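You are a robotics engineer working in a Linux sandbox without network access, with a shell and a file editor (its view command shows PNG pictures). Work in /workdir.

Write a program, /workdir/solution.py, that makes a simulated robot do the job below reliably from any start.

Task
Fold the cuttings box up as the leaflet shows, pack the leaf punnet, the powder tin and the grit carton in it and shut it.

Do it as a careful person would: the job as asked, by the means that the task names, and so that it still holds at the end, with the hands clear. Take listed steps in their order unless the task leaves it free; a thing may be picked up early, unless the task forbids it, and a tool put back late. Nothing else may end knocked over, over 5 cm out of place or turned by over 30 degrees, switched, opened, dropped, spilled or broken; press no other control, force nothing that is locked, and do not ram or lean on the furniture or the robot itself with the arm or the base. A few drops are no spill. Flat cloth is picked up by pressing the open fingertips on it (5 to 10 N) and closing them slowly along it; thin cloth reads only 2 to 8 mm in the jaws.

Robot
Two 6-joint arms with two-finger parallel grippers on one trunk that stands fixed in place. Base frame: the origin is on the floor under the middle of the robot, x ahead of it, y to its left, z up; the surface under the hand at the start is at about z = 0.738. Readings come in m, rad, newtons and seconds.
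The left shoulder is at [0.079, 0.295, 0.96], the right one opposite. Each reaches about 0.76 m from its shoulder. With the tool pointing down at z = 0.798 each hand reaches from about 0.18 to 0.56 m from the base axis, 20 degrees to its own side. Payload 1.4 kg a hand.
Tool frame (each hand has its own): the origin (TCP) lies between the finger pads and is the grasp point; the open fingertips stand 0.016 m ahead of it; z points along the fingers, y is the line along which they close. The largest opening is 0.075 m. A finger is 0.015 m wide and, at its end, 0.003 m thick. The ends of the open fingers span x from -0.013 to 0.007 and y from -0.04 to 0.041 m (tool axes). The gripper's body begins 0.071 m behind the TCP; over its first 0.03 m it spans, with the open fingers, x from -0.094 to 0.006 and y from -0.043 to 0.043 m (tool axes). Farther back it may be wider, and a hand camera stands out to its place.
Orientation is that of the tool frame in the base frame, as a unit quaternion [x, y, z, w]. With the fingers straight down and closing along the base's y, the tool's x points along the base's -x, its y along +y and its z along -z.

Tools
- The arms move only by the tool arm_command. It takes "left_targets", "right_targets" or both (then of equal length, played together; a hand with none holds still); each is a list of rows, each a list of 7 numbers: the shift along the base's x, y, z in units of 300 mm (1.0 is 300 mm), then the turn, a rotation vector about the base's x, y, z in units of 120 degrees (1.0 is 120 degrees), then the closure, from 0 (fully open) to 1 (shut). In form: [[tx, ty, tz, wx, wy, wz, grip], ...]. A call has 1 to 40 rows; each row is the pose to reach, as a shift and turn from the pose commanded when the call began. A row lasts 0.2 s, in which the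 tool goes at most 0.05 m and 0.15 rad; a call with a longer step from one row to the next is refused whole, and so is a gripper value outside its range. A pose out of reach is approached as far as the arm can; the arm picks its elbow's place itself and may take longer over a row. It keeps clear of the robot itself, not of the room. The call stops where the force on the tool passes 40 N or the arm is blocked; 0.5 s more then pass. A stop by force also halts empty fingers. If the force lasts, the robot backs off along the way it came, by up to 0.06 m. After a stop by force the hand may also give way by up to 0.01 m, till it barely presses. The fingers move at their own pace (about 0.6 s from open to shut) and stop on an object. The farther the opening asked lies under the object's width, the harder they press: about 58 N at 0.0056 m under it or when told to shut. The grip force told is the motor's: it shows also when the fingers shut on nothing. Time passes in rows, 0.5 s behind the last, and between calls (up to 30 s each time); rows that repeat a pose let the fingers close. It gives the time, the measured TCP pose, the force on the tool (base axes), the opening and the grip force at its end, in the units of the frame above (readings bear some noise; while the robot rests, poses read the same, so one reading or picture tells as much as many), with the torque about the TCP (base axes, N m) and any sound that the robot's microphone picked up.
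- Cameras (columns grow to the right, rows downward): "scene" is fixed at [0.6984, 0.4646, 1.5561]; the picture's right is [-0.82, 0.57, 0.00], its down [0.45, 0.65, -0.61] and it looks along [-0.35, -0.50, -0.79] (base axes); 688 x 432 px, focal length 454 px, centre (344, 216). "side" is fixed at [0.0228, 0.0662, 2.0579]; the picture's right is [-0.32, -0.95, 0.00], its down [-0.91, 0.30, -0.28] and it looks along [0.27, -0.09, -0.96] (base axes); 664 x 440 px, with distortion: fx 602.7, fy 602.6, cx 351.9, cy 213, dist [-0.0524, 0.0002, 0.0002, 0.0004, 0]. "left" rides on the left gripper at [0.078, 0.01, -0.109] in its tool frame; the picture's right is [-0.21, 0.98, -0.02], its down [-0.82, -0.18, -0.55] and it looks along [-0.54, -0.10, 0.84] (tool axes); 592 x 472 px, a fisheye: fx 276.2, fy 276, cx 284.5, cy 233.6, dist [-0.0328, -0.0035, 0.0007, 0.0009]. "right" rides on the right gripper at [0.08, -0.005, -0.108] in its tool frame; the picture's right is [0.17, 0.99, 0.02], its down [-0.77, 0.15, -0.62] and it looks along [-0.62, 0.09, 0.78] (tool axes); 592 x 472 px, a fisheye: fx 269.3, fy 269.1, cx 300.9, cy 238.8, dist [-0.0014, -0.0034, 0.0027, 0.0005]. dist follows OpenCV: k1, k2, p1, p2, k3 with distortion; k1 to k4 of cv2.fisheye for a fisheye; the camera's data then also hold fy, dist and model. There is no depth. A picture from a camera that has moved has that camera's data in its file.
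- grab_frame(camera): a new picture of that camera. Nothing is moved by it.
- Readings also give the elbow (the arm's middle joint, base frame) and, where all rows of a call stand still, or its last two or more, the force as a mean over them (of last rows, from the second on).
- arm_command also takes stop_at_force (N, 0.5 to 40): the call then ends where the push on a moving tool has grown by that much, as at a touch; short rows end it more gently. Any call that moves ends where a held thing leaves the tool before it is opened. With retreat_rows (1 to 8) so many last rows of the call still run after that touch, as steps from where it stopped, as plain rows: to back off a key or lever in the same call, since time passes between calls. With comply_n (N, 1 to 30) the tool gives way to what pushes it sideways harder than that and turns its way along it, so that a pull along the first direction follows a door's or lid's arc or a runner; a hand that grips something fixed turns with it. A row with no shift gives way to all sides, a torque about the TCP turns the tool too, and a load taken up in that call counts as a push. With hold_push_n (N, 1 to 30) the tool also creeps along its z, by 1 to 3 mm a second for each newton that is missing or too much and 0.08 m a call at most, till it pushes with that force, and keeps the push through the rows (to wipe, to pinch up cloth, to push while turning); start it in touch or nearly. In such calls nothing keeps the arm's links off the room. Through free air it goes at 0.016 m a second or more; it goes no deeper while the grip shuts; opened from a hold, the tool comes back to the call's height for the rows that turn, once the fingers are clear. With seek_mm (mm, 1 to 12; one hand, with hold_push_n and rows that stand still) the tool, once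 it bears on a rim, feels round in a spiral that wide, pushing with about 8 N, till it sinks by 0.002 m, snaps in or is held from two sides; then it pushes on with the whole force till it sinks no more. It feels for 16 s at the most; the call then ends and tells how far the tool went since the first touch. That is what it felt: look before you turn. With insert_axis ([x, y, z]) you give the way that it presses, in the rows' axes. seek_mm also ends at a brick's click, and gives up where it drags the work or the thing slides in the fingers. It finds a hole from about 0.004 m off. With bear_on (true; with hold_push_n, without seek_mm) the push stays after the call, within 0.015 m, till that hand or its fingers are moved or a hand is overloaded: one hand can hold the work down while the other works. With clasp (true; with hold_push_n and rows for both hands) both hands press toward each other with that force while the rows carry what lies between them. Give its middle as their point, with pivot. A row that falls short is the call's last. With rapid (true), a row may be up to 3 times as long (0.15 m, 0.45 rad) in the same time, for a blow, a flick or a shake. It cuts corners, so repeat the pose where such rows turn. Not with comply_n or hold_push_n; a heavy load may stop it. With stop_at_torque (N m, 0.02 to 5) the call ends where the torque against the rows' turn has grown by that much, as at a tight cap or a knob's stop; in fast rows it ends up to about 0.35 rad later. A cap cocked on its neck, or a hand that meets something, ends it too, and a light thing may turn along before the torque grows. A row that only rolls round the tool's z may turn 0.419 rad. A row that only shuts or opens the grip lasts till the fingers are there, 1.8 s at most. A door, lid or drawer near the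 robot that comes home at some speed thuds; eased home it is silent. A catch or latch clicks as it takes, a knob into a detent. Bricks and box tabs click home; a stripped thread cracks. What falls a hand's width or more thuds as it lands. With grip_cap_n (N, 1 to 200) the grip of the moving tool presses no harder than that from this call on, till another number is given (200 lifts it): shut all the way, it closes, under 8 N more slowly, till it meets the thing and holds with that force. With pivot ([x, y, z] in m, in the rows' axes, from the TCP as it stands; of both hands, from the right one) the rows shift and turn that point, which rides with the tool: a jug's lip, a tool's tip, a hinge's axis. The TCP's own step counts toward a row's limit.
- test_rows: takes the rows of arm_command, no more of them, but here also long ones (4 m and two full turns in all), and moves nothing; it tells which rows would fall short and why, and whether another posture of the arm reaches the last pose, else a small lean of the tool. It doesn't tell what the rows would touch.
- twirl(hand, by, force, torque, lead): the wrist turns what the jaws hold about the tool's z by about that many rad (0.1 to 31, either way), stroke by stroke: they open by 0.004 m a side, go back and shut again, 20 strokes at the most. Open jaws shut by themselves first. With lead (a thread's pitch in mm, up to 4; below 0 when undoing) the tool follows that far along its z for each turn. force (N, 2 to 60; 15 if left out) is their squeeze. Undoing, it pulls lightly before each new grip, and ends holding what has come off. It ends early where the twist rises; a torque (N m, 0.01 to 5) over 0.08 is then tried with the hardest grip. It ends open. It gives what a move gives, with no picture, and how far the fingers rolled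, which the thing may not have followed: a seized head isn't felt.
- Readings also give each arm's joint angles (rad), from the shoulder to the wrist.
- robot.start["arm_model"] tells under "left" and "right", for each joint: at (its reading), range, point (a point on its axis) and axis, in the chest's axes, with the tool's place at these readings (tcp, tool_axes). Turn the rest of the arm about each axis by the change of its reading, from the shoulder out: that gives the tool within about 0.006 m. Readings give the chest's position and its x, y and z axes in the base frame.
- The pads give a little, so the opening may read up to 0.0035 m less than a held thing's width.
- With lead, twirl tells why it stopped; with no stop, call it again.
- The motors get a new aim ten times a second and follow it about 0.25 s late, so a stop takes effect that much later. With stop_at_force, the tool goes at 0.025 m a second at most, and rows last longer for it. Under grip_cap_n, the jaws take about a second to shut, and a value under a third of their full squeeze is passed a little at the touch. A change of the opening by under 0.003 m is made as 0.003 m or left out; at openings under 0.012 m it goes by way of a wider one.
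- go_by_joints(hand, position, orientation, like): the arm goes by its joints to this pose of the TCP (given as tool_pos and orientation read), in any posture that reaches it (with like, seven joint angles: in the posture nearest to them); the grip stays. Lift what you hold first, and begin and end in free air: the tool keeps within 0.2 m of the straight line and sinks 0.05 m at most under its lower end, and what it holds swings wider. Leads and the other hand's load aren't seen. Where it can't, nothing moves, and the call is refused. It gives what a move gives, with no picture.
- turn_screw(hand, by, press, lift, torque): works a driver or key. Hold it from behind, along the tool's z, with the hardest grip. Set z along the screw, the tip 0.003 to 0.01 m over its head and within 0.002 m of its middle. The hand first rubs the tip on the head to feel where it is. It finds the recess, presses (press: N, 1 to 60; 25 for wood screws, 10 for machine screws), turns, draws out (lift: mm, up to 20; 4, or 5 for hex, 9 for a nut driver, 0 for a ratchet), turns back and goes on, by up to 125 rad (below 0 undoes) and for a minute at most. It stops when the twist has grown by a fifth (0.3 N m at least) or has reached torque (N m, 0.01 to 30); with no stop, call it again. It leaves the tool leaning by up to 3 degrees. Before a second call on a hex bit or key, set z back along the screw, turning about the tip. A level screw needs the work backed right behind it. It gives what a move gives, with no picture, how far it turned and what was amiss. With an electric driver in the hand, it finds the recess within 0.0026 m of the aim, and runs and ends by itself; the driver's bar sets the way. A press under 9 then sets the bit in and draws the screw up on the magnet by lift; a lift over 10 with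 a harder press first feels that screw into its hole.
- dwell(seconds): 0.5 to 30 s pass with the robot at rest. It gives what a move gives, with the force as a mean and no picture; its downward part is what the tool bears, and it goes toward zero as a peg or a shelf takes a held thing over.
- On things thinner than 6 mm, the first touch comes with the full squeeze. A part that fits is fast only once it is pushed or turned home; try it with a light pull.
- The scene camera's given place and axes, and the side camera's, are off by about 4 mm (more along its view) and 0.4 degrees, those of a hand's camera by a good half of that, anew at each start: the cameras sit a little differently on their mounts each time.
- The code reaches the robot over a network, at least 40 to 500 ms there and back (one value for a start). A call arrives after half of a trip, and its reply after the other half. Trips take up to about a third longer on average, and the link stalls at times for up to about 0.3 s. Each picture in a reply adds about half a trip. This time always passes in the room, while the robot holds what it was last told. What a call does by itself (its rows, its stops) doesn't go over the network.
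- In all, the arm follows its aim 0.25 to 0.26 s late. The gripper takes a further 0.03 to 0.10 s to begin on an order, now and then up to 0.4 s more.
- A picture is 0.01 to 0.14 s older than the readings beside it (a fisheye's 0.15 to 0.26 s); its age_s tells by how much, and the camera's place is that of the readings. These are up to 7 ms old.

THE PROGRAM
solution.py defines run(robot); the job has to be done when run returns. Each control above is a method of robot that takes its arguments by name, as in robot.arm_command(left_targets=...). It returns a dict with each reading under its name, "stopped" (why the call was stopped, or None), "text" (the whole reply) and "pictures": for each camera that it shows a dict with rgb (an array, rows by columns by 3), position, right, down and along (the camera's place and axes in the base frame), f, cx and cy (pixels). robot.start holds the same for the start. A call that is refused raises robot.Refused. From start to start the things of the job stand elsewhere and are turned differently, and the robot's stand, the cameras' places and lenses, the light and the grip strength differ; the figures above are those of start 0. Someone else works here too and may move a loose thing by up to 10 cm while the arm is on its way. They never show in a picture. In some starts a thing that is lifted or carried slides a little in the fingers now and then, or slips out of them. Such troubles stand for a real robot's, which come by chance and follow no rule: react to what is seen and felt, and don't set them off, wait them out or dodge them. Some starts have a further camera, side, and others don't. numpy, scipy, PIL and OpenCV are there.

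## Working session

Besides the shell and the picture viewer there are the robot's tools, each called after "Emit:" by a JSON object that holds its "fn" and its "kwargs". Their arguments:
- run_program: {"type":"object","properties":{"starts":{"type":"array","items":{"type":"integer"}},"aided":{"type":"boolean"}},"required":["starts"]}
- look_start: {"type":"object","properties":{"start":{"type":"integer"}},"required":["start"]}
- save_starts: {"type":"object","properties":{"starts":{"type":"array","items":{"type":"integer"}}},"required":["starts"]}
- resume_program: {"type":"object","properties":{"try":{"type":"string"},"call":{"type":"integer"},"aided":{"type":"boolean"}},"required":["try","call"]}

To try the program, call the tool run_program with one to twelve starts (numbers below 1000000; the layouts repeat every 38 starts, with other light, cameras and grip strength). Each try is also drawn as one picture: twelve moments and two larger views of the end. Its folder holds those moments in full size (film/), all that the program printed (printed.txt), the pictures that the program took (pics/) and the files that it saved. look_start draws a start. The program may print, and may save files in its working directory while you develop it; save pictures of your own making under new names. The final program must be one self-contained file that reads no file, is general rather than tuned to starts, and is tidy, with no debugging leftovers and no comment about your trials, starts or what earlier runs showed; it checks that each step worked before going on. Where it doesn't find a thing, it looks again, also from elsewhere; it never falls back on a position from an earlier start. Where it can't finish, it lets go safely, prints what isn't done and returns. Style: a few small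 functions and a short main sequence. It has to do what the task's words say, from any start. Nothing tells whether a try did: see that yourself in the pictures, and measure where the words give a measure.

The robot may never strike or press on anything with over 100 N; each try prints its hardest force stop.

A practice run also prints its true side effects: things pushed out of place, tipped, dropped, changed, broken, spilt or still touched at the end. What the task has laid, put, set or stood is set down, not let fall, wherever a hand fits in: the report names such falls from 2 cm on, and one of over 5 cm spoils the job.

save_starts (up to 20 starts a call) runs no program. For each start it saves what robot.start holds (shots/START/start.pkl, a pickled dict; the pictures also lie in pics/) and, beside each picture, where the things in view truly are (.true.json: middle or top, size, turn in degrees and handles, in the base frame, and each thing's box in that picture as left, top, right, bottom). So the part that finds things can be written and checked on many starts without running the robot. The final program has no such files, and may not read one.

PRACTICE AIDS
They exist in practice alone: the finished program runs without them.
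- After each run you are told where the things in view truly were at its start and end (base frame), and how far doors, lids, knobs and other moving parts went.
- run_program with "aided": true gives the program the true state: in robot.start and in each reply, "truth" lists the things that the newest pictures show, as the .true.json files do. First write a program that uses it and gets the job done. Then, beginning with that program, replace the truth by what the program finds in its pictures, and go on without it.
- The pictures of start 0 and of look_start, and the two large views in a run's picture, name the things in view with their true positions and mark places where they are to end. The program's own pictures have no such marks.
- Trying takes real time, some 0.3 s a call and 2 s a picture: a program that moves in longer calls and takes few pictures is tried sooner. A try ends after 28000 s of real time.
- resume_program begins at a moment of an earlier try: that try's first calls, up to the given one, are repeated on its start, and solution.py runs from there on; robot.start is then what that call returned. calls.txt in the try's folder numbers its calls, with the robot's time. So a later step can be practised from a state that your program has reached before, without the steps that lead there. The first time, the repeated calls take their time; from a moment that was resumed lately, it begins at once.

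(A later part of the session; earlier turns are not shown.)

Emit:
{"fn": "run_program", "kwargs": {"starts": [612,613,614,615,616,617,618,619,620,621,622,623]}}

```text
start 612: the program ran to its end; ended at 919 s after 360 calls; force stops 0; side effects: none; picture: runs/096_start612/film.png
truly, at the start (base frame, m): cuttings box middle [0.369, 0.09, 0.74], turned 178.0 degrees; leaf punnet middle [0.373, 0.349, 0.749], turned 15.0 degrees; cuttings box inside top [0.369, 0.088, 0.742], turned 178.0 degrees; powder tin middle [0.333, -0.247, 0.748], turned -42.0 degrees; grit carton middle [0.557, 0.344, 0.749], turned -32.0 degrees; cuttings box right lid wing middle [0.265, -0.093, 0.74], turned to 0.0 degrees (shut 90.0, open 0.0); cuttings box right back ear middle [0.258, 0.0, 0.74], turned to 0.0 degrees (shut 90.0, open 0.0); cuttings box lid middle [0.361, -0.094, 0.74], turned to -0.0 degrees (shut 90.0, open 0.0); cuttings box back wall middle [0.365, -0.005, 0.74], turned to -0.0 degrees (shut 90.0, open 0.0); cuttings box inner wall middle [0.375, 0.242, 0.74], turned to -0.0 degrees (shut 90.0, open 0.0); cuttings box right front ear middle [0.266, 0.189, 0.74], turned to -0.0 degrees (shut 90.0, open 0.0); cuttings box right side middle [0.262, 0.095, 0.74], turned to -0.0 degrees (shut 90.0, open 0.0); cuttings box wall top middle [0.374, 0.214, 0.74], turned to -0.0 degrees (shut 90.0, open 0.0); cuttings box lid flap middle [0.358, -0.179, 0.74], turned to 0.0 degrees (shut 90.0, open 0.0); cuttings box front wall middle [0.373, 0.185, 0.74], turned to -0.0 degrees (shut 90.0, open 0.0); cuttings box left lid wing middle [0.457, -0.101, 0.74], turned to 0.0 degrees (shut 90.0, open 0.0)
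truly, at the end (base frame, m): cuttings box middle [0.378, 0.045, 0.74], turned -180.0 degrees; leaf punnet middle [0.413, 0.039, 0.752], turned -89.0 degrees; cuttings box inside top [0.378, 0.044, 0.742], turned -180.0 degrees; powder tin middle [0.345, 0.011, 0.751], turned 36.0 degrees; grit carton middle [0.349, 0.065, 0.752], turned 0.0 degrees; cuttings box wall top middle [0.378, 0.111, 0.791], turned to 87.6 degrees (shut 90.0, open 0.0); cuttings box front wall middle [0.378, 0.115, 0.766], turned to 89.4 degrees (shut 90.0, open 0.0); cuttings box right front ear middle [0.325, 0.111, 0.766], turned to 89.6 degrees (shut 90.0, open 0.0); cuttings box inner wall middle [0.378, 0.107, 0.766], turned to 91.6 degrees (shut 90.0, open 0.0); cuttings box lid flap middle [0.378, 0.103, 0.765], turned to 85.2 degrees (shut 90.0, open 0.0); cuttings box left front ear middle [0.43, 0.111, 0.766], turned to 89.6 degrees (shut 90.0, open 0.0); cuttings box lid middle [0.378, 0.038, 0.789], turned to 94.6 degrees (shut 90.0, open 0.0); cuttings box right side middle [0.296, 0.045, 0.766], turned to 89.7 degrees (shut 90.0, open 0.0); cuttings box right lid wing middle [0.301, 0.04, 0.769], turned to 89.8 degrees (shut 90.0, open 0.0); cuttings box left side middle [0.46, 0.046, 0.766], turned to 89.7 degrees (shut 90.0, open 0.0); cuttings box left lid wing middle [0.453, 0.041, 0.769], turned to 95.4 degrees (shut 90.0, open 0.0)
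truly, parts that move: cuttings box right lid wing turns from 90 (shut) to 0 (open) degrees: 0 at the start, 0 to 172 on the way, 89.8 at the end; cuttings box right back ear turns from 90 (shut) to 0 (open) degrees: 0 at the start, -70.4 to 143.2 on the way, 89.5 at the end; cuttings box lid turns from 90 (shut) to 0 (open) degrees: -0 at the start, -0.8 to 94.8 on the way, 94.6 at the end; cuttings box back wall turns from 90 (shut) to 0 (open) degrees: -0 at the start, -0.9 to 90.5 on the way, 87.8 at the end; cuttings box inner wall turns from 90 (shut) to 0 (open) degrees: -0 at the start, -0 to 112.4 on the way, 91.6 at the end; cuttings box right front ear turns from 90 (shut) to 0 (open) degrees: -0 at the start, -70.4 to 143.1 on the way, 89.6 at the end; cuttings box right side turns from 90 (shut) to 0 (open) degrees: -0 at the start, -0 to 158.3 on the way, 89.7 at the end; cuttings box wall top turns from 90 (shut) to 0 (open) degrees: -0 at the start, -0 to 97.4 on the way, 87.6 at the end
The box is folded, packed and shut.

start 613: the program ran to its end; ended at 976 s after 404 calls; force stops 0; side effects: none; picture: runs/096_start613/film.png
truly, at the start (base frame, m): cuttings box middle [0.537, -0.178, 0.742], turned -14.0 degrees; leaf punnet middle [0.364, 0.309, 0.75], turned 116.0 degrees; cuttings box inside top [0.537, -0.176, 0.743], turned -14.0 degrees; powder tin middle [0.331, 0.052, 0.751], turned 49.0 degrees; grit carton middle [0.335, -0.541, 0.75], turned -157.0 degrees; cuttings box left front ear middle [0.411, -0.245, 0.742], turned to -0.0 degrees (shut 90.0, open 0.0); cuttings box left side middle [0.433, -0.153, 0.742], turned to -0.0 degrees (shut 90.0, open 0.0); cuttings box wall top middle [0.508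, -0.298, 0.742], turned to -0.0 degrees (shut 90.0, open 0.0); cuttings box inner wall middle [0.501, -0.326, 0.742], turned to -0.0 degrees (shut 90.0, open 0.0); cuttings box front wall middle [0.515, -0.27, 0.742], turned to -0.0 degrees (shut 90.0, open 0.0); cuttings box left back ear middle [0.455, -0.061, 0.742], turned to 0.0 degrees (shut 90.0, open 0.0); cuttings box left lid wing middle [0.488, 0.027, 0.742], turned to 0.0 degrees (shut 90.0, open 0.0); cuttings box back wall middle [0.559, -0.086, 0.742], turned to -0.0 degrees (shut 90.0, open 0.0); cuttings box right front ear middle [0.619, -0.296, 0.742], turned to -0.0 degrees (shut 90.0, open 0.0); cuttings box lid middle [0.58, 0.001, 0.742], turned to 0.0 degrees (shut 90.0, open 0.0); cuttings box lid flap middle [0.6, 0.083, 0.742], turned to 0.0 degrees (shut 90.0, open 0.0)
truly, at the end (base frame, m): cuttings box middle [0.377, -0.043, 0.742], turned 0.0 degrees; leaf punnet middle [0.414, -0.04, 0.753], turned 90.0 degrees; cuttings box wall top middle [0.377, -0.109, 0.793], turned to 87.1 degrees (shut 90.0, open 0.0); cuttings box front wall middle [0.377, -0.112, 0.767], turned to 89.4 degrees (shut 90.0, open 0.0); cuttings box left front ear middle [0.324, -0.109, 0.767], turned to 89.6 degrees (shut 90.0, open 0.0); cuttings box inner wall middle [0.377, -0.105, 0.768], turned to 92.1 degrees (shut 90.0, open 0.0); cuttings box lid flap middle [0.377, -0.101, 0.765], turned to 84.6 degrees (shut 90.0, open 0.0); cuttings box right front ear middle [0.429, -0.109, 0.767], turned to 89.6 degrees (shut 90.0, open 0.0); cuttings box lid middle [0.377, -0.036, 0.79], turned to 95.1 degrees (shut 90.0, open 0.0); cuttings box left side middle [0.295, -0.043, 0.767], turned to 89.7 degrees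 (shut 90.0, open 0.0); cuttings box left lid wing middle [0.3, -0.038, 0.77], turned to 90.3 degrees (shut 90.0, open 0.0); cuttings box right side middle [0.459, -0.043, 0.767], turned to 89.7 degrees (shut 90.0, open 0.0); cuttings box back wall middle [0.377, 0.027, 0.767], turned to 87.7 degrees (shut 90.0, open 0.0); cuttings box right lid wing middle [0.452, -0.038, 0.77], turned to 94.7 degrees (shut 90.0, open 0.0); cuttings box left back ear middle [0.324, 0.023, 0.767], turned to 89.5 degrees (shut 90.0, open 0.0); cuttings box right back ear middle [0.43, 0.023, 0.767], turned to 89.5 degrees (shut 90.0, open 0.0)
truly, parts that move: cuttings box left front ear turns from 90 (shut) to 0 (open) degrees: -0 at the start, -68.1 to 143.1 on the way, 89.6 at the end; cuttings box left side turns from 90 (shut) to 0 (open) degrees: -0 at the start, -0 to 157.6 on the way, 89.7 at the end; cuttings box wall top turns from 90 (shut) to 0 (open) degrees: -0 at the start, -0 to 97.4 on the way, 87.1 at the end; cuttings box inner wall turns from 90 (shut) to 0 (open) degrees: -0 at the start, -0.1 to 115.1 on the way, 92.1 at the end; cuttings box front wall turns from 90 (shut) to 0 (open) degrees: -0 at the start, -0.1 to 90.5 on the way, 89.4 at the end; cuttings box left back ear turns from 90 (shut) to 0 (open) degrees: 0 at the start, -68 to 142.7 on the way, 89.5 at the end; cuttings box left lid wing turns from 90 (shut) to 0 (open) degrees: 0 at the start, 0 to 172 on the way, 90.3 at the end; cuttings box back wall turns from 90 (shut) to 0 (open) degrees: -0 at the start, -2.2 to 90.5 on the way, 87.7 at the end
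The box is folded, packed and shut.

start 614: the program ran to its end; ended at 845 s after 333 calls; force stops 0; side effects: none; picture: runs/096_start614/film.png
truly, at the start (base frame, m): cuttings box middle [0.446, 0.064, 0.742], turned -160.0 degrees; leaf punnet middle [0.477, -0.359, 0.751], turned 150.0 degrees; cuttings box inside top [0.446, 0.063, 0.744], turned -160.0 degrees; powder tin middle [0.249, 0.113, 0.752], turned -6.0 degrees; grit carton middle [0.369, 0.353, 0.751], turned 33.0 degrees; cuttings box right front ear middle [0.313, 0.117, 0.742], turned to -0.0 degrees (shut 90.0, open 0.0); cuttings box inner wall middle [0.393, 0.207, 0.742], turned to -0.0 degrees (shut 90.0, open 0.0); cuttings box right back ear middle [0.378, -0.061, 0.742], turned to 0.0 degrees (shut 90.0, open 0.0); cuttings box wall top middle [0.403, 0.181, 0.742], turned to -0.0 degrees (shut 90.0, open 0.0); cuttings box right side middle [0.345, 0.028, 0.742], turned to -0.0 degrees (shut 90.0, open 0.0); cuttings box front wall middle [0.413, 0.153, 0.742], turned to -0.0 degrees (shut 90.0, open 0.0); cuttings box right lid wing middle [0.42, -0.144, 0.742], turned to 0.0 degrees (shut 90.0, open 0.0); cuttings box back wall middle [0.478, -0.025, 0.742], turned to -0.0 degrees (shut 90.0, open 0.0); cuttings box left front ear middle [0.514, 0.19, 0.742], turned to -0.0 degrees (shut 90.0, open 0.0); cuttings box lid middle [0.509, -0.109, 0.742], turned to 0.0 degrees (shut 90.0, open 0.0); cuttings box left side middle [0.546, 0.101, 0.742], turned to -0.0 degrees (shut 90.0, open 0.0)
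truly, at the end (base frame, m): cuttings box middle [0.373, 0.048, 0.742], turned -179.0 degrees; leaf punnet middle [0.408, 0.044, 0.754], turned -89.0 degrees; cuttings box inside top [0.373, 0.046, 0.744], turned -179.0 degrees; powder tin middle [0.341, 0.074, 0.755], turned -52.0 degrees; cuttings box wall top middle [0.373, 0.114, 0.794], turned to 86.5 degrees (shut 90.0, open 0.0); cuttings box front wall middle [0.373, 0.117, 0.768], turned to 89.4 degrees (shut 90.0, open 0.0); cuttings box right front ear middle [0.32, 0.113, 0.768], turned to 89.6 degrees (shut 90.0, open 0.0); cuttings box inner wall middle [0.373, 0.11, 0.769], turned to 92.7 degrees (shut 90.0, open 0.0); cuttings box lid flap middle [0.373, 0.105, 0.766], turned to 84.5 degrees (shut 90.0, open 0.0); cuttings box left front ear middle [0.425, 0.114, 0.768], turned to 89.6 degrees (shut 90.0, open 0.0); cuttings box lid middle [0.374, 0.041, 0.79], turned to 95.2 degrees (shut 90.0, open 0.0); cuttings box right side middle [0.292, 0.047, 0.768], turned to 89.8 degrees (shut 90.0, open 0.0); cuttings box right lid wing middle [0.297, 0.042, 0.771], turned to 90.2 degrees (shut 90.0, open 0.0); cuttings box left side middle [0.455, 0.049, 0.768], turned to 89.8 degrees (shut 90.0, open 0.0); cuttings box left lid wing middle [0.449, 0.044, 0.771], turned to 94.7 degrees (shut 90.0, open 0.0); cuttings box back wall middle [0.374, -0.022, 0.768], turned to 87.7 degrees (shut 90.0, open 0.0)
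truly, parts that move: cuttings box right front ear turns from 90 (shut) to 0 (open) degrees: -0 at the start, -68.2 to 142.9 on the way, 89.6 at the end; cuttings box inner wall turns from 90 (shut) to 0 (open) degrees: -0 at the start, -0 to 113.5 on the way, 92.7 at the end; cuttings box right back ear turns from 90 (shut) to 0 (open) degrees: 0 at the start, -68.2 to 142.8 on the way, 89.6 at the end; cuttings box wall top turns from 90 (shut) to 0 (open) degrees: -0 at the start, -0 to 97.4 on the way, 86.5 at the end; cuttings box right side turns from 90 (shut) to 0 (open) degrees: -0 at the start, -0 to 157.7 on the way, 89.8 at the end; cuttings box front wall turns from 90 (shut) to 0 (open) degrees: -0 at the start, -0.1 to 90.5 on the way, 89.4 at the end; cuttings box right lid wing turns from 90 (shut) to 0 (open) degrees: 0 at the start, 0 to 172 on the way, 90.2 at the end; cuttings box back wall turns from 90 (shut) to 0 (open) degrees: -0 at the start, -0.6 to 90.5 on the way, 87.7 at the end
The box is folded, packed and shut.

start 615: the program ran to its end; ended at 870 s after 332 calls; force stops 0; side effects: none; picture: runs/096_start615/film.png
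truly, at the start (base frame, m): cuttings box middle [0.383, 0.15, 0.747], turned 169.0 degrees; leaf punnet middle [0.347, -0.322, 0.756], turned -81.0 degrees; cuttings box inside top [0.383, 0.149, 0.748], turned 169.0 degrees; powder tin middle [0.571, 0.216, 0.756], turned 157.0 degrees; grit carton middle [0.463, 0.423, 0.755], turned 41.0 degrees; cuttings box right lid wing middle [0.253, -0.015, 0.747], turned to 0.0 degrees (shut 90.0, open 0.0); cuttings box right front ear middle [0.297, 0.264, 0.747], turned to -0.0 degrees (shut 90.0, open 0.0); cuttings box lid middle [0.348, -0.03, 0.747], turned to -0.0 degrees (shut 90.0, open 0.0); cuttings box right back ear middle [0.26, 0.078, 0.747], turned to 0.0 degrees (shut 90.0, open 0.0); cuttings box lid flap middle [0.331, -0.114, 0.747], turned to 0.0 degrees (shut 90.0, open 0.0); cuttings box inner wall middle [0.413, 0.3, 0.747], turned to -0.0 degrees (shut 90.0, open 0.0); cuttings box wall top middle [0.407, 0.272, 0.747], turned to -0.0 degrees (shut 90.0, open 0.0); cuttings box back wall middle [0.365, 0.057, 0.747], turned to -0.0 degrees (shut 90.0, open 0.0); cuttings box front wall middle [0.401, 0.243, 0.747], turned to -0.0 degrees (shut 90.0, open 0.0); cuttings box right side middle [0.278, 0.171, 0.747], turned to -0.0 degrees (shut 90.0, open 0.0); cuttings box left lid wing middle [0.441, -0.052, 0.747], turned to 0.0 degrees (shut 90.0, open 0.0)
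truly, at the end (base frame, m): cuttings box middle [0.382, 0.043, 0.747], turned -179.0 degrees; leaf punnet middle [0.417, 0.037, 0.759], turned 91.0 degrees; cuttings box inside top [0.382, 0.041, 0.748], turned -179.0 degrees; powder tin middle [0.349, 0.067, 0.759], turned 79.0 degrees; grit carton middle [0.353, 0.013, 0.758], turned 1.0 degrees; cuttings box wall top middle [0.381, 0.109, 0.798], turned to 87.4 degrees (shut 90.0, open 0.0); cuttings box front wall middle [0.381, 0.112, 0.773], turned to 89.4 degrees (shut 90.0, open 0.0); cuttings box right front ear middle [0.329, 0.108, 0.773], turned to 89.6 degrees (shut 90.0, open 0.0); cuttings box inner wall middle [0.381, 0.105, 0.773], turned to 91.8 degrees (shut 90.0, open 0.0); cuttings box lid flap middle [0.382, 0.101, 0.773], turned to 85.5 degrees (shut 90.0, open 0.0); cuttings box left front ear middle [0.434, 0.11, 0.773], turned to 89.6 degrees (shut 90.0, open 0.0); cuttings box lid middle [0.383, 0.036, 0.796], turned to 94.3 degrees (shut 90.0, open 0.0); cuttings box right side middle [0.301, 0.042, 0.773], turned to 89.7 degrees (shut 90.0, open 0.0); cuttings box right lid wing middle [0.306, 0.037, 0.777], turned to 90.1 degrees (shut 90.0, open 0.0); cuttings box left side middle [0.464, 0.044, 0.773], turned to 89.7 degrees (shut 90.0, open 0.0); cuttings box back wall middle [0.384, -0.027, 0.773], turned to 87.7 degrees (shut 90.0, open 0.0)
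truly, parts that move: cuttings box right lid wing turns from 90 (shut) to 0 (open) degrees: 0 at the start, 0 to 172 on the way, 90.1 at the end; cuttings box right front ear turns from 90 (shut) to 0 (open) degrees: -0 at the start, -68.7 to 143 on the way, 89.6 at the end; cuttings box lid turns from 90 (shut) to 0 (open) degrees: -0 at the start, -0.8 to 94.4 on the way, 94.3 at the end; cuttings box right back ear turns from 90 (shut) to 0 (open) degrees: 0 at the start, -68.7 to 143.1 on the way, 89.5 at the end; cuttings box lid flap turns from 90 (shut) to 0 (open) degrees: 0 at the start, 0 to 138.2 on the way, 85.5 at the end; cuttings box inner wall turns from 90 (shut) to 0 (open) degrees: -0 at the start, -0 to 110.8 on the way, 91.8 at the end; cuttings box wall top turns from 90 (shut) to 0 (open) degrees: -0 at the start, -0.3 to 97 on the way, 87.4 at the end; cuttings box back wall turns from 90 (shut) to 0 (open) degrees: -0 at the start, -1 to 90.5 on the way, 87.7 at the end
The box is folded, packed and shut.

start 616: the program ran to its end; ended at 909 s after 321 calls; force stops 0; side effects: none; picture: runs/096_start616/film.png
truly, at the start (base frame, m): cuttings box middle [0.362, 0.004, 0.738], turned 9.0 degrees; leaf punnet middle [0.302, 0.389, 0.747], turned -18.0 degrees; cuttings box inside top [0.362, 0.005, 0.739], turned 9.0 degrees; powder tin middle [0.399, -0.397, 0.747], turned -16.0 degrees; grit carton middle [0.509, 0.319, 0.746], turned 33.0 degrees; cuttings box front wall middle [0.377, -0.09, 0.738], turned to -0.0 degrees (shut 90.0, open 0.0); cuttings box left front ear middle [0.271, -0.107, 0.738], turned to -0.0 degrees (shut 90.0, open 0.0); cuttings box wall top middle [0.381, -0.118, 0.738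], turned to -0.0 degrees (shut 90.0, open 0.0); cuttings box inner wall middle [0.386, -0.146, 0.738], turned to -0.0 degrees (shut 90.0, open 0.0); cuttings box left side middle [0.256, -0.013, 0.738], turned to -0.0 degrees (shut 90.0, open 0.0); cuttings box right front ear middle [0.483, -0.073, 0.738], turned to -0.0 degrees (shut 90.0, open 0.0); cuttings box right side middle [0.468, 0.021, 0.738], turned to -0.0 degrees (shut 90.0, open 0.0); cuttings box back wall middle [0.347, 0.097, 0.738], turned to -0.0 degrees (shut 90.0, open 0.0); cuttings box left back ear middle [0.241, 0.08, 0.738], turned to 0.0 degrees (shut 90.0, open 0.0); cuttings box lid middle [0.333, 0.186, 0.738], turned to 0.0 degrees (shut 90.0, open 0.0); cuttings box left lid wing middle [0.238, 0.174, 0.738], turned to 0.0 degrees (shut 90.0, open 0.0)
truly, at the end (base frame, m): cuttings box middle [0.377, -0.051, 0.738], turned -1.0 degrees; cuttings box inside top [0.377, -0.049, 0.739], turned -1.0 degrees; powder tin middle [0.344, -0.078, 0.75], turned 88.0 degrees; grit carton middle [0.345, -0.022, 0.749], turned -1.0 degrees; cuttings box wall top middle [0.376, -0.117, 0.789], turned to 85.3 degrees (shut 90.0, open 0.0); cuttings box front wall middle [0.375, -0.12, 0.764], turned to 89.5 degrees (shut 90.0, open 0.0); cuttings box inner wall middle [0.376, -0.113, 0.764], turned to 93.9 degrees (shut 90.0, open 0.0); cuttings box left front ear middle [0.323, -0.116, 0.764], turned to 89.6 degrees (shut 90.0, open 0.0); cuttings box lid flap middle [0.376, -0.109, 0.761], turned to 84.5 degrees (shut 90.0, open 0.0); cuttings box lid middle [0.377, -0.044, 0.786], turned to 95.2 degrees (shut 90.0, open 0.0); cuttings box left side middle [0.295, -0.049, 0.764], turned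 to 89.8 degrees (shut 90.0, open 0.0); cuttings box left lid wing middle [0.3, -0.044, 0.766], turned to 90.4 degrees (shut 90.0, open 0.0); cuttings box right side middle [0.459, -0.053, 0.764], turned to 89.8 degrees (shut 90.0, open 0.0); cuttings box right lid wing middle [0.452, -0.048, 0.766], turned to 95.4 degrees (shut 90.0, open 0.0); cuttings box back wall middle [0.379, 0.019, 0.764], turned to 87.7 degrees (shut 90.0, open 0.0); cuttings box left back ear middle [0.325, 0.016, 0.764], turned to 89.5 degrees (shut 90.0, open 0.0)
truly, parts that move: cuttings box front wall turns from 90 (shut) to 0 (open) degrees: -0 at the start, -0.1 to 90.5 on the way, 89.5 at the end; cuttings box left front ear turns from 90 (shut) to 0 (open) degrees: -0 at the start, -68.9 to 143.1 on the way, 89.6 at the end; cuttings box wall top turns from 90 (shut) to 0 (open) degrees: -0 at the start, -0 to 97.4 on the way, 85.3 at the end; cuttings box inner wall turns from 90 (shut) to 0 (open) degrees: -0 at the start, -0 to 113 on the way, 93.9 at the end; cuttings box left side turns from 90 (shut) to 0 (open) degrees: -0 at the start, -0 to 157.9 on the way, 89.8 at the end; cuttings box right front ear turns from 90 (shut) to 0 (open) degrees: -0 at the start, -28.3 to 143.2 on the way, 89.6 at the end; cuttings box right side turns from 90 (shut) to 0 (open) degrees: -0 at the start, -0 to 146.9 on the way, 89.8 at the end; cuttings box back wall turns from 90 (shut) to 0 (open) degrees: -0 at the start, -0.6 to 90.5 on the way, 87.7 at the end
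The box is folded, packed and shut.

start 617: the program ran to its end; ended at 906 s after 344 calls; force stops 0; side effects: none; picture: runs/096_start617/film.png
truly, at the start (base frame, m): cuttings box middle [0.539, 0.112, 0.744], turned 147.0 degrees; leaf punnet middle [0.339, 0.463, 0.754], turned -127.0 degrees; cuttings box inside top [0.538, 0.111, 0.745], turned 147.0 degrees; powder tin middle [0.331, 0.269, 0.753], turned 98.0 degrees; grit carton middle [0.481, -0.312, 0.753], turned -136.0 degrees; cuttings box right lid wing middle [0.357, 0.007, 0.744], turned to 0.0 degrees (shut 90.0, open 0.0); cuttings box right side middle [0.449, 0.17, 0.744], turned to -0.0 degrees (shut 90.0, open 0.0); cuttings box right back ear middle [0.398, 0.091, 0.744], turned to 0.0 degrees (shut 90.0, open 0.0); cuttings box lid flap middle [0.393, -0.114, 0.744], turned to 0.0 degrees (shut 90.0, open 0.0); cuttings box right front ear middle [0.5, 0.25, 0.744], turned to -0.0 degrees (shut 90.0, open 0.0); cuttings box lid middle [0.439, -0.043, 0.744], turned to 0.0 degrees (shut 90.0, open 0.0); cuttings box back wall middle [0.487, 0.033, 0.744], turned to -0.0 degrees (shut 90.0, open 0.0); cuttings box front wall middle [0.59, 0.192, 0.744], turned to -0.0 degrees (shut 90.0, open 0.0); cuttings box left lid wing middle [0.518, -0.097, 0.744], turned to 0.0 degrees (shut 90.0, open 0.0); cuttings box wall top middle [0.606, 0.216, 0.744], turned to -0.0 degrees (shut 90.0, open 0.0); cuttings box inner wall middle [0.621, 0.24, 0.744], turned to -0.0 degrees (shut 90.0, open 0.0)
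truly, at the end (base frame, m): cuttings box middle [0.399, 0.048, 0.744], turned 180.0 degrees; leaf punnet middle [0.434, 0.039, 0.757], turned 89.0 degrees; powder tin middle [0.366, 0.074, 0.756], turned 12.0 degrees; grit carton middle [0.369, 0.02, 0.756], turned 180.0 degrees; cuttings box wall top middle [0.399, 0.114, 0.795], turned to 86.3 degrees (shut 90.0, open 0.0); cuttings box right front ear middle [0.347, 0.114, 0.769], turned to 89.6 degrees (shut 90.0, open 0.0); cuttings box front wall middle [0.399, 0.117, 0.769], turned to 89.4 degrees (shut 90.0, open 0.0); cuttings box inner wall middle [0.399, 0.11, 0.77], turned to 92.9 degrees (shut 90.0, open 0.0); cuttings box lid flap middle [0.399, 0.106, 0.768], turned to 84.9 degrees (shut 90.0, open 0.0); cuttings box left front ear middle [0.452, 0.114, 0.769], turned to 89.6 degrees (shut 90.0, open 0.0); cuttings box lid middle [0.399, 0.041, 0.792], turned to 94.8 degrees (shut 90.0, open 0.0); cuttings box right side middle [0.317, 0.048, 0.769], turned to 89.7 degrees (shut 90.0, open 0.0); cuttings box right lid wing middle [0.322, 0.044, 0.773], turned to 90.1 degrees (shut 90.0, open 0.0); cuttings box left side middle [0.48, 0.047, 0.769], turned to 89.7 degrees (shut 90.0, open 0.0); cuttings box left lid wing middle [0.474, 0.043, 0.773], turned to 95.0 degrees (shut 90.0, open 0.0); cuttings box back wall middle [0.398, -0.022, 0.769], turned to 87.7 degrees (shut 90.0, open 0.0)
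truly, parts that move: cuttings box right lid wing turns from 90 (shut) to 0 (open) degrees: 0 at the start, 0 to 172 on the way, 90.1 at the end; cuttings box right side turns from 90 (shut) to 0 (open) degrees: -0 at the start, -0 to 158 on the way, 89.7 at the end; cuttings box right back ear turns from 90 (shut) to 0 (open) degrees: 0 at the start, -69.4 to 142.9 on the way, 89.5 at the end; cuttings box lid flap turns from 90 (shut) to 0 (open) degrees: 0 at the start, 0 to 132.5 on the way, 84.9 at the end; cuttings box right front ear turns from 90 (shut) to 0 (open) degrees: -0 at the start, -69.4 to 143.6 on the way, 89.6 at the end; cuttings box lid turns from 90 (shut) to 0 (open) degrees: 0 at the start, -1 to 94.9 on the way, 94.8 at the end; cuttings box back wall turns from 90 (shut) to 0 (open) degrees: -0 at the start, -2.1 to 90.5 on the way, 87.7 at the end; cuttings box front wall turns from 90 (shut) to 0 (open) degrees: -0 at the start, -0.1 to 90.5 on the way, 89.4 at the end
The box is folded, packed and shut.

start 618: the program ran to its end; ended at 1005 s after 368 calls; force stops 0; side effects: none; picture: runs/096_start618/film.png
truly, at the start (base frame, m): cuttings box middle [0.455, -0.203, 0.743], turned 10.0 degrees; leaf punnet middle [0.256, -0.413, 0.752], turned 107.0 degrees; cuttings box inside top [0.455, -0.202, 0.744], turned 10.0 degrees; powder tin middle [0.298, 0.167, 0.752], turned -37.0 degrees; grit carton middle [0.36, 0.279, 0.752], turned -58.0 degrees; cuttings box lid flap middle [0.41, 0.062, 0.743], turned to 0.0 degrees (shut 90.0, open 0.0); cuttings box left lid wing middle [0.329, -0.035, 0.743], turned to 0.0 degrees (shut 90.0, open 0.0); cuttings box lid middle [0.424, -0.022, 0.743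], turned to 0.0 degrees (shut 90.0, open 0.0); cuttings box left side middle [0.35, -0.222, 0.743], turned to -0.0 degrees (shut 90.0, open 0.0); cuttings box left front ear middle [0.366, -0.315, 0.743], turned to -0.0 degrees (shut 90.0, open 0.0); cuttings box left back ear middle [0.334, -0.129, 0.743], turned to 0.0 degrees (shut 90.0, open 0.0); cuttings box right lid wing middle [0.518, -0.003, 0.743], turned to 0.0 degrees (shut 90.0, open 0.0); cuttings box back wall middle [0.439, -0.11, 0.743], turned to -0.0 degrees (shut 90.0, open 0.0); cuttings box front wall middle [0.471, -0.297, 0.743], turned to -0.0 degrees (shut 90.0, open 0.0); cuttings box wall top middle [0.476, -0.325, 0.743], turned to -0.0 degrees (shut 90.0, open 0.0); cuttings box inner wall middle [0.481, -0.353, 0.743], turned to -0.0 degrees (shut 90.0, open 0.0)
truly, at the end (base frame, m): cuttings box middle [0.383, -0.049, 0.743], turned -1.0 degrees; leaf punnet middle [0.418, -0.042, 0.755], turned -91.0 degrees; cuttings box inside top [0.383, -0.048, 0.744], turned -1.0 degrees; powder tin middle [0.349, -0.014, 0.755], turned -100.0 degrees; grit carton middle [0.353, -0.07, 0.755], turned -2.0 degrees; cuttings box wall top middle [0.382, -0.115, 0.794], turned to 87.5 degrees (shut 90.0, open 0.0); cuttings box front wall middle [0.382, -0.119, 0.768], turned to 89.4 degrees (shut 90.0, open 0.0); cuttings box left front ear middle [0.329, -0.114, 0.768], turned to 89.6 degrees (shut 90.0, open 0.0); cuttings box inner wall middle [0.382, -0.112, 0.769], turned to 91.7 degrees (shut 90.0, open 0.0); cuttings box lid flap middle [0.382, -0.107, 0.768], turned to 85.3 degrees (shut 90.0, open 0.0); cuttings box right front ear middle [0.434, -0.117, 0.768], turned to 89.6 degrees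 (shut 90.0, open 0.0); cuttings box lid middle [0.383, -0.042, 0.791], turned to 94.5 degrees (shut 90.0, open 0.0); cuttings box left side middle [0.302, -0.048, 0.768], turned to 89.7 degrees (shut 90.0, open 0.0); cuttings box left lid wing middle [0.306, -0.043, 0.772], turned to 90.0 degrees (shut 90.0, open 0.0); cuttings box right side middle [0.465, -0.051, 0.768], turned to 89.7 degrees (shut 90.0, open 0.0); cuttings box right lid wing middle [0.458, -0.046, 0.772], turned to 95.5 degrees (shut 90.0, open 0.0)
truly, parts that move: cuttings box lid flap turns from 90 (shut) to 0 (open) degrees: 0 at the start, 0 to 136.1 on the way, 85.3 at the end; cuttings box left lid wing turns from 90 (shut) to 0 (open) degrees: 0 at the start, 0 to 172 on the way, 90 at the end; cuttings box lid turns from 90 (shut) to 0 (open) degrees: 0 at the start, -1 to 94.7 on the way, 94.5 at the end; cuttings box left side turns from 90 (shut) to 0 (open) degrees: -0 at the start, -0 to 158.4 on the way, 89.7 at the end; cuttings box left front ear turns from 90 (shut) to 0 (open) degrees: -0 at the start, -70.7 to 143 on the way, 89.6 at the end; cuttings box left back ear turns from 90 (shut) to 0 (open) degrees: 0 at the start, -70.7 to 142.8 on the way, 89.5 at the end; cuttings box right lid wing turns from 90 (shut) to 0 (open) degrees: 0 at the start, 0 to 172 on the way, 95.5 at the end; cuttings box back wall turns from 90 (shut) to 0 (open) degrees: -0 at the start, -1.4 to 90.5 on the way, 87.7 at the end
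The box is folded, packed and shut.

start 619: the program ran to its end; ended at 948 s after 373 calls; force stops 0; side effects: none; picture: runs/096_start619/film.png
truly, at the start (base frame, m): cuttings box middle [0.497, -0.12, 0.736], turned 163.0 degrees; leaf punnet middle [0.357, 0.035, 0.746], turned -129.0 degrees; cuttings box inside top [0.497, -0.122, 0.738], turned 163.0 degrees; powder tin middle [0.464, 0.127, 0.745], turned -6.0 degrees; grit carton middle [0.603, 0.185, 0.746], turned 140.0 degrees; cuttings box right back ear middle [0.368, -0.179, 0.736], turned to 0.0 degrees (shut 90.0, open 0.0); cuttings box right side middle [0.395, -0.089, 0.736], turned to -0.0 degrees (shut 90.0, open 0.0); cuttings box right lid wing middle [0.351, -0.271, 0.736], turned to 0.0 degrees (shut 90.0, open 0.0); cuttings box right front ear middle [0.422, 0.002, 0.736], turned to -0.0 degrees (shut 90.0, open 0.0); cuttings box back wall middle [0.47, -0.211, 0.736], turned to -0.0 degrees (shut 90.0, open 0.0); cuttings box lid middle [0.444, -0.296, 0.736], turned to 0.0 degrees (shut 90.0, open 0.0); cuttings box front wall middle [0.525, -0.029, 0.736], turned to -0.0 degrees (shut 90.0, open 0.0); cuttings box inner wall middle [0.541, 0.026, 0.736], turned to -0.0 degrees (shut 90.0, open 0.0); cuttings box wall top middle [0.533, -0.002, 0.736], turned to -0.0 degrees (shut 90.0, open 0.0); cuttings box lid flap middle [0.419, -0.377, 0.736], turned to 0.0 degrees (shut 90.0, open 0.0); cuttings box left back ear middle [0.572, -0.241, 0.736], turned to 0.0 degrees (shut 90.0, open 0.0)
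truly, at the end (base frame, m): cuttings box middle [0.378, 0.052, 0.736], turned -180.0 degrees; leaf punnet middle [0.412, 0.047, 0.749], turned -90.0 degrees; cuttings box inside top [0.378, 0.051, 0.738], turned -180.0 degrees; powder tin middle [0.346, 0.083, 0.748], turned -75.0 degrees; grit carton middle [0.349, 0.025, 0.749], turned 180.0 degrees; cuttings box wall top middle [0.378, 0.118, 0.787], turned to 90.8 degrees (shut 90.0, open 0.0); cuttings box front wall middle [0.378, 0.122, 0.762], turned to 89.4 degrees (shut 90.0, open 0.0); cuttings box right front ear middle [0.326, 0.118, 0.762], turned to 89.6 degrees (shut 90.0, open 0.0); cuttings box inner wall middle [0.378, 0.115, 0.762], turned to 88.4 degrees (shut 90.0, open 0.0); cuttings box lid flap middle [0.378, 0.11, 0.762], turned to 85.5 degrees (shut 90.0, open 0.0); cuttings box left front ear middle [0.43, 0.118, 0.762], turned to 89.6 degrees (shut 90.0, open 0.0); cuttings box lid middle [0.378, 0.045, 0.785], turned to 94.3 degrees (shut 90.0, open 0.0); cuttings box right side middle [0.296, 0.052, 0.762], turned to 89.7 degrees (shut 90.0, open 0.0); cuttings box right lid wing middle [0.301, 0.048, 0.766], turned to 90.0 degrees (shut 90.0, open 0.0); cuttings box left side middle [0.46, 0.052, 0.762], turned to 89.7 degrees (shut 90.0, open 0.0); cuttings box left lid wing middle [0.453, 0.048, 0.766], turned to 94.9 degrees (shut 90.0, open 0.0)
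truly, parts that move: cuttings box right back ear turns from 90 (shut) to 0 (open) degrees: 0 at the start, -69 to 143.3 on the way, 89.5 at the end; cuttings box right side turns from 90 (shut) to 0 (open) degrees: -0 at the start, -0 to 157.9 on the way, 89.7 at the end; cuttings box right lid wing turns from 90 (shut) to 0 (open) degrees: 0 at the start, 0 to 172 on the way, 90 at the end; cuttings box right front ear turns from 90 (shut) to 0 (open) degrees: -0 at the start, -69.1 to 143.2 on the way, 89.6 at the end; cuttings box back wall turns from 90 (shut) to 0 (open) degrees: -0 at the start, -1.2 to 90.5 on the way, 88 at the end; cuttings box lid turns from 90 (shut) to 0 (open) degrees: 0 at the start, -1 to 94.5 on the way, 94.3 at the end; cuttings box front wall turns from 90 (shut) to 0 (open) degrees: -0 at the start, -0.1 to 90.5 on the way, 89.4 at the end; cuttings box inner wall turns from 90 (shut) to 0 (open) degrees: -0 at the start, -0 to 111.6 on the way, 88.4 at the end
The box is folded, packed and shut.

start 620: the program ran to its end; ended at 236 s after 172 calls; force stops 0; side effects: none; picture: runs/096_start620/film.png
truly, at the start (base frame, m): cuttings box middle [0.449, -0.017, 0.749], turned 148.0 degrees; leaf punnet middle [0.531, -0.375, 0.758], turned 35.0 degrees; cuttings box inside top [0.448, -0.018, 0.75], turned 148.0 degrees; powder tin middle [0.619, 0.249, 0.758], turned -87.0 degrees; grit carton middle [0.414, 0.256, 0.757], turned 51.0 degrees; cuttings box right lid wing middle [0.268, -0.125, 0.749], turned to 0.0 degrees (shut 90.0, open 0.0); cuttings box right back ear middle [0.308, -0.04, 0.749], turned to 0.0 degrees (shut 90.0, open 0.0); cuttings box lid middle [0.351, -0.173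, 0.749], turned to 0.0 degrees (shut 90.0, open 0.0); cuttings box back wall middle [0.399, -0.097, 0.749], turned to -0.0 degrees (shut 90.0, open 0.0); cuttings box lid flap middle [0.306, -0.245, 0.749], turned to 0.0 degrees (shut 90.0, open 0.0); cuttings box right side middle [0.358, 0.04, 0.749], turned to -0.0 degrees (shut 90.0, open 0.0); cuttings box left lid wing middle [0.431, -0.227, 0.749], turned to 0.0 degrees (shut 90.0, open 0.0); cuttings box left back ear middle [0.49, -0.154, 0.749], turned to 0.0 degrees (shut 90.0, open 0.0); cuttings box right front ear middle [0.409, 0.12, 0.749], turned to -0.0 degrees (shut 90.0, open 0.0); cuttings box left side middle [0.54, -0.074, 0.749], turned to -0.0 degrees (shut 90.0, open 0.0); cuttings box front wall middle [0.5, 0.063, 0.749], turned to -0.0 degrees (shut 90.0, open 0.0)
truly, at the end (base frame, m): cuttings box middle [0.449, -0.017, 0.749], turned 148.0 degrees; leaf punnet middle [0.384, -0.387, 0.758], turned 28.0 degrees; cuttings box inside top [0.448, -0.018, 0.75], turned 148.0 degrees; powder tin middle [0.622, 0.247, 0.758], turned -86.0 degrees; grit carton middle [0.38, 0.365, 0.757], turned 69.0 degrees; cuttings box lid flap middle [0.306, -0.245, 0.749], turned to 0.0 degrees (shut 90.0, open 0.0); cuttings box left lid wing middle [0.431, -0.227, 0.749], turned to 0.0 degrees (shut 90.0, open 0.0); cuttings box lid middle [0.351, -0.173, 0.749], turned to 0.0 degrees (shut 90.0, open 0.0); cuttings box right lid wing middle [0.268, -0.125, 0.749], turned to 0.0 degrees (shut 90.0, open 0.0); cuttings box left back ear middle [0.49, -0.154, 0.749], turned to 0.0 degrees (shut 90.0, open 0.0); cuttings box right front ear middle [0.409, 0.12, 0.749], turned to -0.0 degrees (shut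 90.0, open 0.0); cuttings box back wall middle [0.399, -0.097, 0.749], turned to -0.0 degrees (shut 90.0, open 0.0); cuttings box inner wall middle [0.53, 0.112, 0.749], turned to -0.0 degrees (shut 90.0, open 0.0); cuttings box right back ear middle [0.308, -0.04, 0.749], turned to 0.0 degrees (shut 90.0, open 0.0); cuttings box wall top middle [0.515, 0.088, 0.749], turned to -0.0 degrees (shut 90.0, open 0.0); cuttings box right side middle [0.358, 0.04, 0.749], turned to -0.0 degrees (shut 90.0, open 0.0)
truly, parts that move: cuttings box right lid wing turns from 90 (shut) to 0 (open) degrees: 0 at the start, 0 to 0 on the way, 0 at the end; cuttings box right back ear turns from 90 (shut) to 0 (open) degrees: 0 at the start, 0 to 0 on the way, 0 at the end; cuttings box lid turns from 90 (shut) to 0 (open) degrees: 0 at the start, 0 to 0 on the way, 0 at the end; cuttings box back wall turns from 90 (shut) to 0 (open) degrees: -0 at the start, -0 to -0 on the way, -0 at the end; cuttings box lid flap turns from 90 (shut) to 0 (open) degrees: 0 at the start, 0 to 0 on the way, 0 at the end; cuttings box right side turns from 90 (shut) to 0 (open) degrees: -0 at the start, -0 to -0 on the way, -0 at the end; cuttings box left lid wing turns from 90 (shut) to 0 (open) degrees: 0 at the start, 0 to 0 on the way, 0 at the end; cuttings box left back ear turns from 90 (shut) to 0 (open) degrees: 0 at the start, 0 to 0 on the way, 0 at the end
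Stopped: the powder tin could not be picked up. Not done: laying out the blank, sides up, ears in, front wall up and locked, wings and flap up, packing, back wall up and lid shut.

start 621: the program ran to its end; ended at 836 s after 322 calls; force stops 0; side effects: none; picture: runs/096_start621/film.png
truly, at the start (base frame, m): cuttings box middle [0.338, -0.03, 0.74], turned -21.0 degrees; leaf punnet middle [0.398, 0.367, 0.749], turned -147.0 degrees; cuttings box inside top [0.339, -0.028, 0.741], turned -21.0 degrees; powder tin middle [0.429, -0.346, 0.749], turned -6.0 degrees; grit carton middle [0.302, 0.319, 0.748], turned 33.0 degrees; cuttings box left lid wing middle [0.314, 0.179, 0.74], turned to 0.0 degrees (shut 90.0, open 0.0); cuttings box left back ear middle [0.271, 0.096, 0.74], turned to 0.0 degrees (shut 90.0, open 0.0); cuttings box lid middle [0.403, 0.143, 0.74], turned to 0.0 degrees (shut 90.0, open 0.0); cuttings box back wall middle [0.371, 0.059, 0.74], turned to -0.0 degrees (shut 90.0, open 0.0); cuttings box lid flap middle [0.433, 0.222, 0.74], turned to 0.0 degrees (shut 90.0, open 0.0); cuttings box left side middle [0.238, 0.008, 0.74], turned to -0.0 degrees (shut 90.0, open 0.0); cuttings box right lid wing middle [0.494, 0.112, 0.74], turned to 0.0 degrees (shut 90.0, open 0.0); cuttings box right back ear middle [0.471, 0.021, 0.74], turned to 0.0 degrees (shut 90.0, open 0.0); cuttings box left front ear middle [0.204, -0.081, 0.74], turned to -0.0 degrees (shut 90.0, open 0.0); cuttings box inner wall middle [0.285, -0.172, 0.74], turned to -0.0 degrees (shut 90.0, open 0.0); cuttings box right side middle [0.438, -0.067, 0.74], turned to -0.0 degrees (shut 90.0, open 0.0)
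truly, at the end (base frame, m): cuttings box middle [0.375, -0.044, 0.74], turned 1.0 degrees; leaf punnet middle [0.408, -0.041, 0.752], turned 91.0 degrees; cuttings box inside top [0.375, -0.043, 0.741], turned 1.0 degrees; powder tin middle [0.341, -0.076, 0.752], turned 94.0 degrees; grit carton middle [0.343, -0.019, 0.751], turned 1.0 degrees; cuttings box wall top middle [0.376, -0.11, 0.791], turned to 87.0 degrees (shut 90.0, open 0.0); cuttings box front wall middle [0.376, -0.114, 0.765], turned to 89.4 degrees (shut 90.0, open 0.0); cuttings box left front ear middle [0.324, -0.111, 0.765], turned to 89.6 degrees (shut 90.0, open 0.0); cuttings box inner wall middle [0.376, -0.107, 0.766], turned to 92.2 degrees (shut 90.0, open 0.0); cuttings box lid flap middle [0.376, -0.102, 0.765], turned to 85.5 degrees (shut 90.0, open 0.0); cuttings box right front ear middle [0.428, -0.109, 0.765], turned to 89.6 degrees (shut 90.0, open 0.0); cuttings box lid middle [0.374, -0.037, 0.788], turned to 94.3 degrees (shut 90.0, open 0.0); cuttings box left side middle [0.293, -0.046, 0.765], turned to 89.7 degrees (shut 90.0, open 0.0); cuttings box left lid wing middle [0.298, -0.041, 0.769], turned to 90.3 degrees (shut 90.0, open 0.0); cuttings box right side middle [0.456, -0.043, 0.765], turned to 89.7 degrees (shut 90.0, open 0.0); cuttings box right lid wing middle [0.45, -0.038, 0.769], turned to 95.0 degrees (shut 90.0, open 0.0)
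truly, parts that move: cuttings box left lid wing turns from 90 (shut) to 0 (open) degrees: 0 at the start, 0 to 172 on the way, 90.3 at the end; cuttings box left back ear turns from 90 (shut) to 0 (open) degrees: 0 at the start, -72.5 to 143.1 on the way, 89.5 at the end; cuttings box lid turns from 90 (shut) to 0 (open) degrees: 0 at the start, -0.9 to 94.6 on the way, 94.3 at the end; cuttings box back wall turns from 90 (shut) to 0 (open) degrees: -0 at the start, -0.7 to 90.5 on the way, 87.9 at the end; cuttings box lid flap turns from 90 (shut) to 0 (open) degrees: 0 at the start, 0 to 138.5 on the way, 85.5 at the end; cuttings box left side turns from 90 (shut) to 0 (open) degrees: -0 at the start, -0 to 159 on the way, 89.7 at the end; cuttings box right lid wing turns from 90 (shut) to 0 (open) degrees: 0 at the start, 0 to 172 on the way, 95 at the end; cuttings box right back ear turns from 90 (shut) to 0 (open) degrees: 0 at the start, -39.2 to 143.3 on the way, 89.5 at the end
The box is folded, packed and shut.

start 622: the program ran to its end; ended at 895 s after 344 calls; force stops 0; side effects: none; picture: runs/096_start622/film.png
truly, at the start (base frame, m): cuttings box middle [0.362, -0.158, 0.75], turned 14.0 degrees; leaf punnet middle [0.399, -0.479, 0.759], turned 40.0 degrees; cuttings box inside top [0.362, -0.156, 0.752], turned 14.0 degrees; powder tin middle [0.406, 0.285, 0.759], turned 124.0 degrees; grit carton middle [0.322, 0.224, 0.759], turned -56.0 degrees; cuttings box lid flap middle [0.296, 0.103, 0.75], turned to 0.0 degrees (shut 90.0, open 0.0); cuttings box lid middle [0.317, 0.021, 0.75], turned to 0.0 degrees (shut 90.0, open 0.0); cuttings box left lid wing middle [0.223, 0.0, 0.75], turned to 0.0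 degrees (shut 90.0, open 0.0); cuttings box left side middle [0.259, -0.184, 0.75], turned to -0.0 degrees (shut 90.0, open 0.0); cuttings box right lid wing middle [0.41, 0.047, 0.75], turned to 0.0 degrees (shut 90.0, open 0.0); cuttings box back wall middle [0.339, -0.066, 0.75], turned to -0.0 degrees (shut 90.0, open 0.0); cuttings box left front ear middle [0.282, -0.276, 0.75], turned to -0.0 degrees (shut 90.0, open 0.0); cuttings box left back ear middle [0.236, -0.093, 0.75], turned to 0.0 degrees (shut 90.0, open 0.0); cuttings box front wall middle [0.386, -0.25, 0.75], turned to -0.0 degrees (shut 90.0, open 0.0); cuttings box wall top middle [0.393, -0.278, 0.75], turned to -0.0 degrees (shut 90.0, open 0.0); cuttings box right back ear middle [0.443, -0.04, 0.75], turned to 0.0 degrees (shut 90.0, open 0.0)
truly, at the end (base frame, m): cuttings box middle [0.377, -0.047, 0.75], turned 0.0 degrees; leaf punnet middle [0.411, -0.038, 0.762], turned 90.0 degrees; cuttings box inside top [0.377, -0.046, 0.752], turned 0.0 degrees; powder tin middle [0.343, -0.013, 0.762], turned 34.0 degrees; grit carton middle [0.348, -0.067, 0.762], turned 0.0 degrees; cuttings box wall top middle [0.376, -0.113, 0.801], turned to 88.2 degrees (shut 90.0, open 0.0); cuttings box front wall middle [0.376, -0.117, 0.776], turned to 89.4 degrees (shut 90.0, open 0.0); cuttings box left front ear middle [0.324, -0.113, 0.776], turned to 89.6 degrees (shut 90.0, open 0.0); cuttings box inner wall middle [0.376, -0.11, 0.776], turned to 91.0 degrees (shut 90.0, open 0.0); cuttings box lid flap middle [0.376, -0.105, 0.776], turned to 85.5 degrees (shut 90.0, open 0.0); cuttings box right front ear middle [0.429, -0.113, 0.776], turned to 89.6 degrees (shut 90.0, open 0.0);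 cuttings box lid middle [0.377, -0.04, 0.799], turned to 94.2 degrees (shut 90.0, open 0.0); cuttings box left side middle [0.295, -0.047, 0.776], turned to 89.7 degrees (shut 90.0, open 0.0); cuttings box left lid wing middle [0.3, -0.043, 0.78], turned to 90.2 degrees (shut 90.0, open 0.0); cuttings box right side middle [0.458, -0.048, 0.776], turned to 89.6 degrees (shut 90.0, open 0.0); cuttings box right lid wing middle [0.452, -0.043, 0.78], turned to 94.9 degrees (shut 90.0, open 0.0)
truly, parts that move: cuttings box lid flap turns from 90 (shut) to 0 (open) degrees: 0 at the start, 0 to 132.8 on the way, 85.5 at the end; cuttings box lid turns from 90 (shut) to 0 (open) degrees: 0 at the start, -1 to 94.3 on the way, 94.2 at the end; cuttings box left lid wing turns from 90 (shut) to 0 (open) degrees: 0 at the start, 0 to 172 on the way, 90.2 at the end; cuttings box left side turns from 90 (shut) to 0 (open) degrees: -0 at the start, -0 to 158.4 on the way, 89.7 at the end; cuttings box right lid wing turns from 90 (shut) to 0 (open) degrees: 0 at the start, 0 to 172 on the way, 94.9 at the end; cuttings box back wall turns from 90 (shut) to 0 (open) degrees: -0 at the start, -0.9 to 90.5 on the way, 87.7 at the end; cuttings box left front ear turns from 90 (shut) to 0 (open) degrees: -0 at the start, -70.5 to 142.7 on the way, 89.6 at the end; cuttings box left back ear turns from 90 (shut) to 0 (open) degrees: 0 at the start, -70.5 to 142.9 on the way, 89.5 at the end
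The box is folded, packed and shut.

start 623: the program ran to its end; ended at 969 s after 345 calls; force stops 0; side effects: none; picture: runs/096_start623/film.png
truly, at the start (base frame, m): cuttings box middle [0.361, 0.087, 0.743], turned -138.0 degrees; leaf punnet middle [0.497, 0.335, 0.752], turned -55.0 degrees; cuttings box inside top [0.362, 0.086, 0.745], turned -138.0 degrees; powder tin middle [0.243, 0.312, 0.752], turned -100.0 degrees; grit carton middle [0.257, -0.317, 0.752], turned -122.0 degrees; cuttings box right side middle [0.281, 0.016, 0.743], turned to -0.0 degrees (shut 90.0, open 0.0); cuttings box right back ear middle [0.344, -0.054, 0.743], turned to 0.0 degrees (shut 90.0, open 0.0); cuttings box inner wall middle [0.26, 0.201, 0.743], turned to -0.0 degrees (shut 90.0, open 0.0); cuttings box right front ear middle [0.218, 0.087, 0.743], turned to -0.0 degrees (shut 90.0, open 0.0); cuttings box left front ear middle [0.377, 0.23, 0.743], turned to -0.0 degrees (shut 90.0, open 0.0); cuttings box wall top middle [0.278, 0.18, 0.743], turned to -0.0 degrees (shut 90.0, open 0.0); cuttings box right lid wing middle [0.414, -0.116, 0.743], turned to 0.0 degrees (shut 90.0, open 0.0); cuttings box back wall middle [0.424, 0.017, 0.743], turned to -0.0 degrees (shut 90.0, open 0.0); cuttings box front wall middle [0.298, 0.158, 0.743], turned to -0.0 degrees (shut 90.0, open 0.0); cuttings box lid middle [0.483, -0.05, 0.743], turned to 0.0 degrees (shut 90.0, open 0.0); cuttings box left side middle [0.441, 0.159, 0.743], turned to -0.0 degrees (shut 90.0, open 0.0)
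truly, at the end (base frame, m): cuttings box middle [0.368, 0.049, 0.743], turned -178.0 degrees; leaf punnet middle [0.403, 0.044, 0.755], turned -89.0 degrees; powder tin middle [0.335, 0.074, 0.755], turned 171.0 degrees; grit carton middle [0.336, 0.02, 0.755], turned -178.0 degrees; cuttings box wall top middle [0.366, 0.115, 0.794], turned to 86.3 degrees (shut 90.0, open 0.0); cuttings box front wall middle [0.365, 0.118, 0.769], turned to 89.4 degrees (shut 90.0, open 0.0); cuttings box inner wall middle [0.366, 0.111, 0.769], turned to 92.9 degrees (shut 90.0, open 0.0); cuttings box right front ear middle [0.313, 0.113, 0.769], turned to 89.6 degrees (shut 90.0, open 0.0); cuttings box left front ear middle [0.418, 0.116, 0.769], turned to 89.6 degrees (shut 90.0, open 0.0); cuttings box lid flap middle [0.366, 0.106, 0.767], turned to 84.6 degrees (shut 90.0, open 0.0); cuttings box lid middle [0.368, 0.042, 0.791], turned to 95.2 degrees (shut 90.0, open 0.0); cuttings box right side middle [0.286, 0.046, 0.769], turned to 89.8 degrees (shut 90.0, open 0.0); cuttings box left side middle [0.449, 0.051, 0.769], turned to 89.8 degrees (shut 90.0, open 0.0); cuttings box right lid wing middle [0.291, 0.041, 0.772], turned to 90.3 degrees (shut 90.0, open 0.0); cuttings box left lid wing middle [0.443, 0.046, 0.772], turned to 95.3 degrees (shut 90.0, open 0.0); cuttings box back wall middle [0.37, -0.021, 0.769], turned to 87.7 degrees (shut 90.0, open 0.0)
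truly, parts that move: cuttings box right side turns from 90 (shut) to 0 (open) degrees: -0 at the start, -0 to 158.3 on the way, 89.8 at the end; cuttings box right back ear turns from 90 (shut) to 0 (open) degrees: 0 at the start, -70.4 to 142.5 on the way, 89.5 at the end; cuttings box inner wall turns from 90 (shut) to 0 (open) degrees: -0 at the start, -0 to 115.5 on the way, 92.9 at the end; cuttings box right front ear turns from 90 (shut) to 0 (open) degrees: -0 at the start, -70.4 to 143.2 on the way, 89.6 at the end; cuttings box left front ear turns from 90 (shut) to 0 (open) degrees: -0 at the start, -27.9 to 142.8 on the way, 89.6 at the end; cuttings box wall top turns from 90 (shut) to 0 (open) degrees: -0 at the start, -0 to 97.6 on the way, 86.3 at the end; cuttings box right lid wing turns from 90 (shut) to 0 (open) degrees: 0 at the start, 0 to 172 on the way, 90.3 at the end; cuttings box back wall turns from 90 (shut) to 0 (open) degrees: -0 at the start, -1.6 to 90.5 on the way, 87.7 at the end
The box is folded, packed and shut.
```

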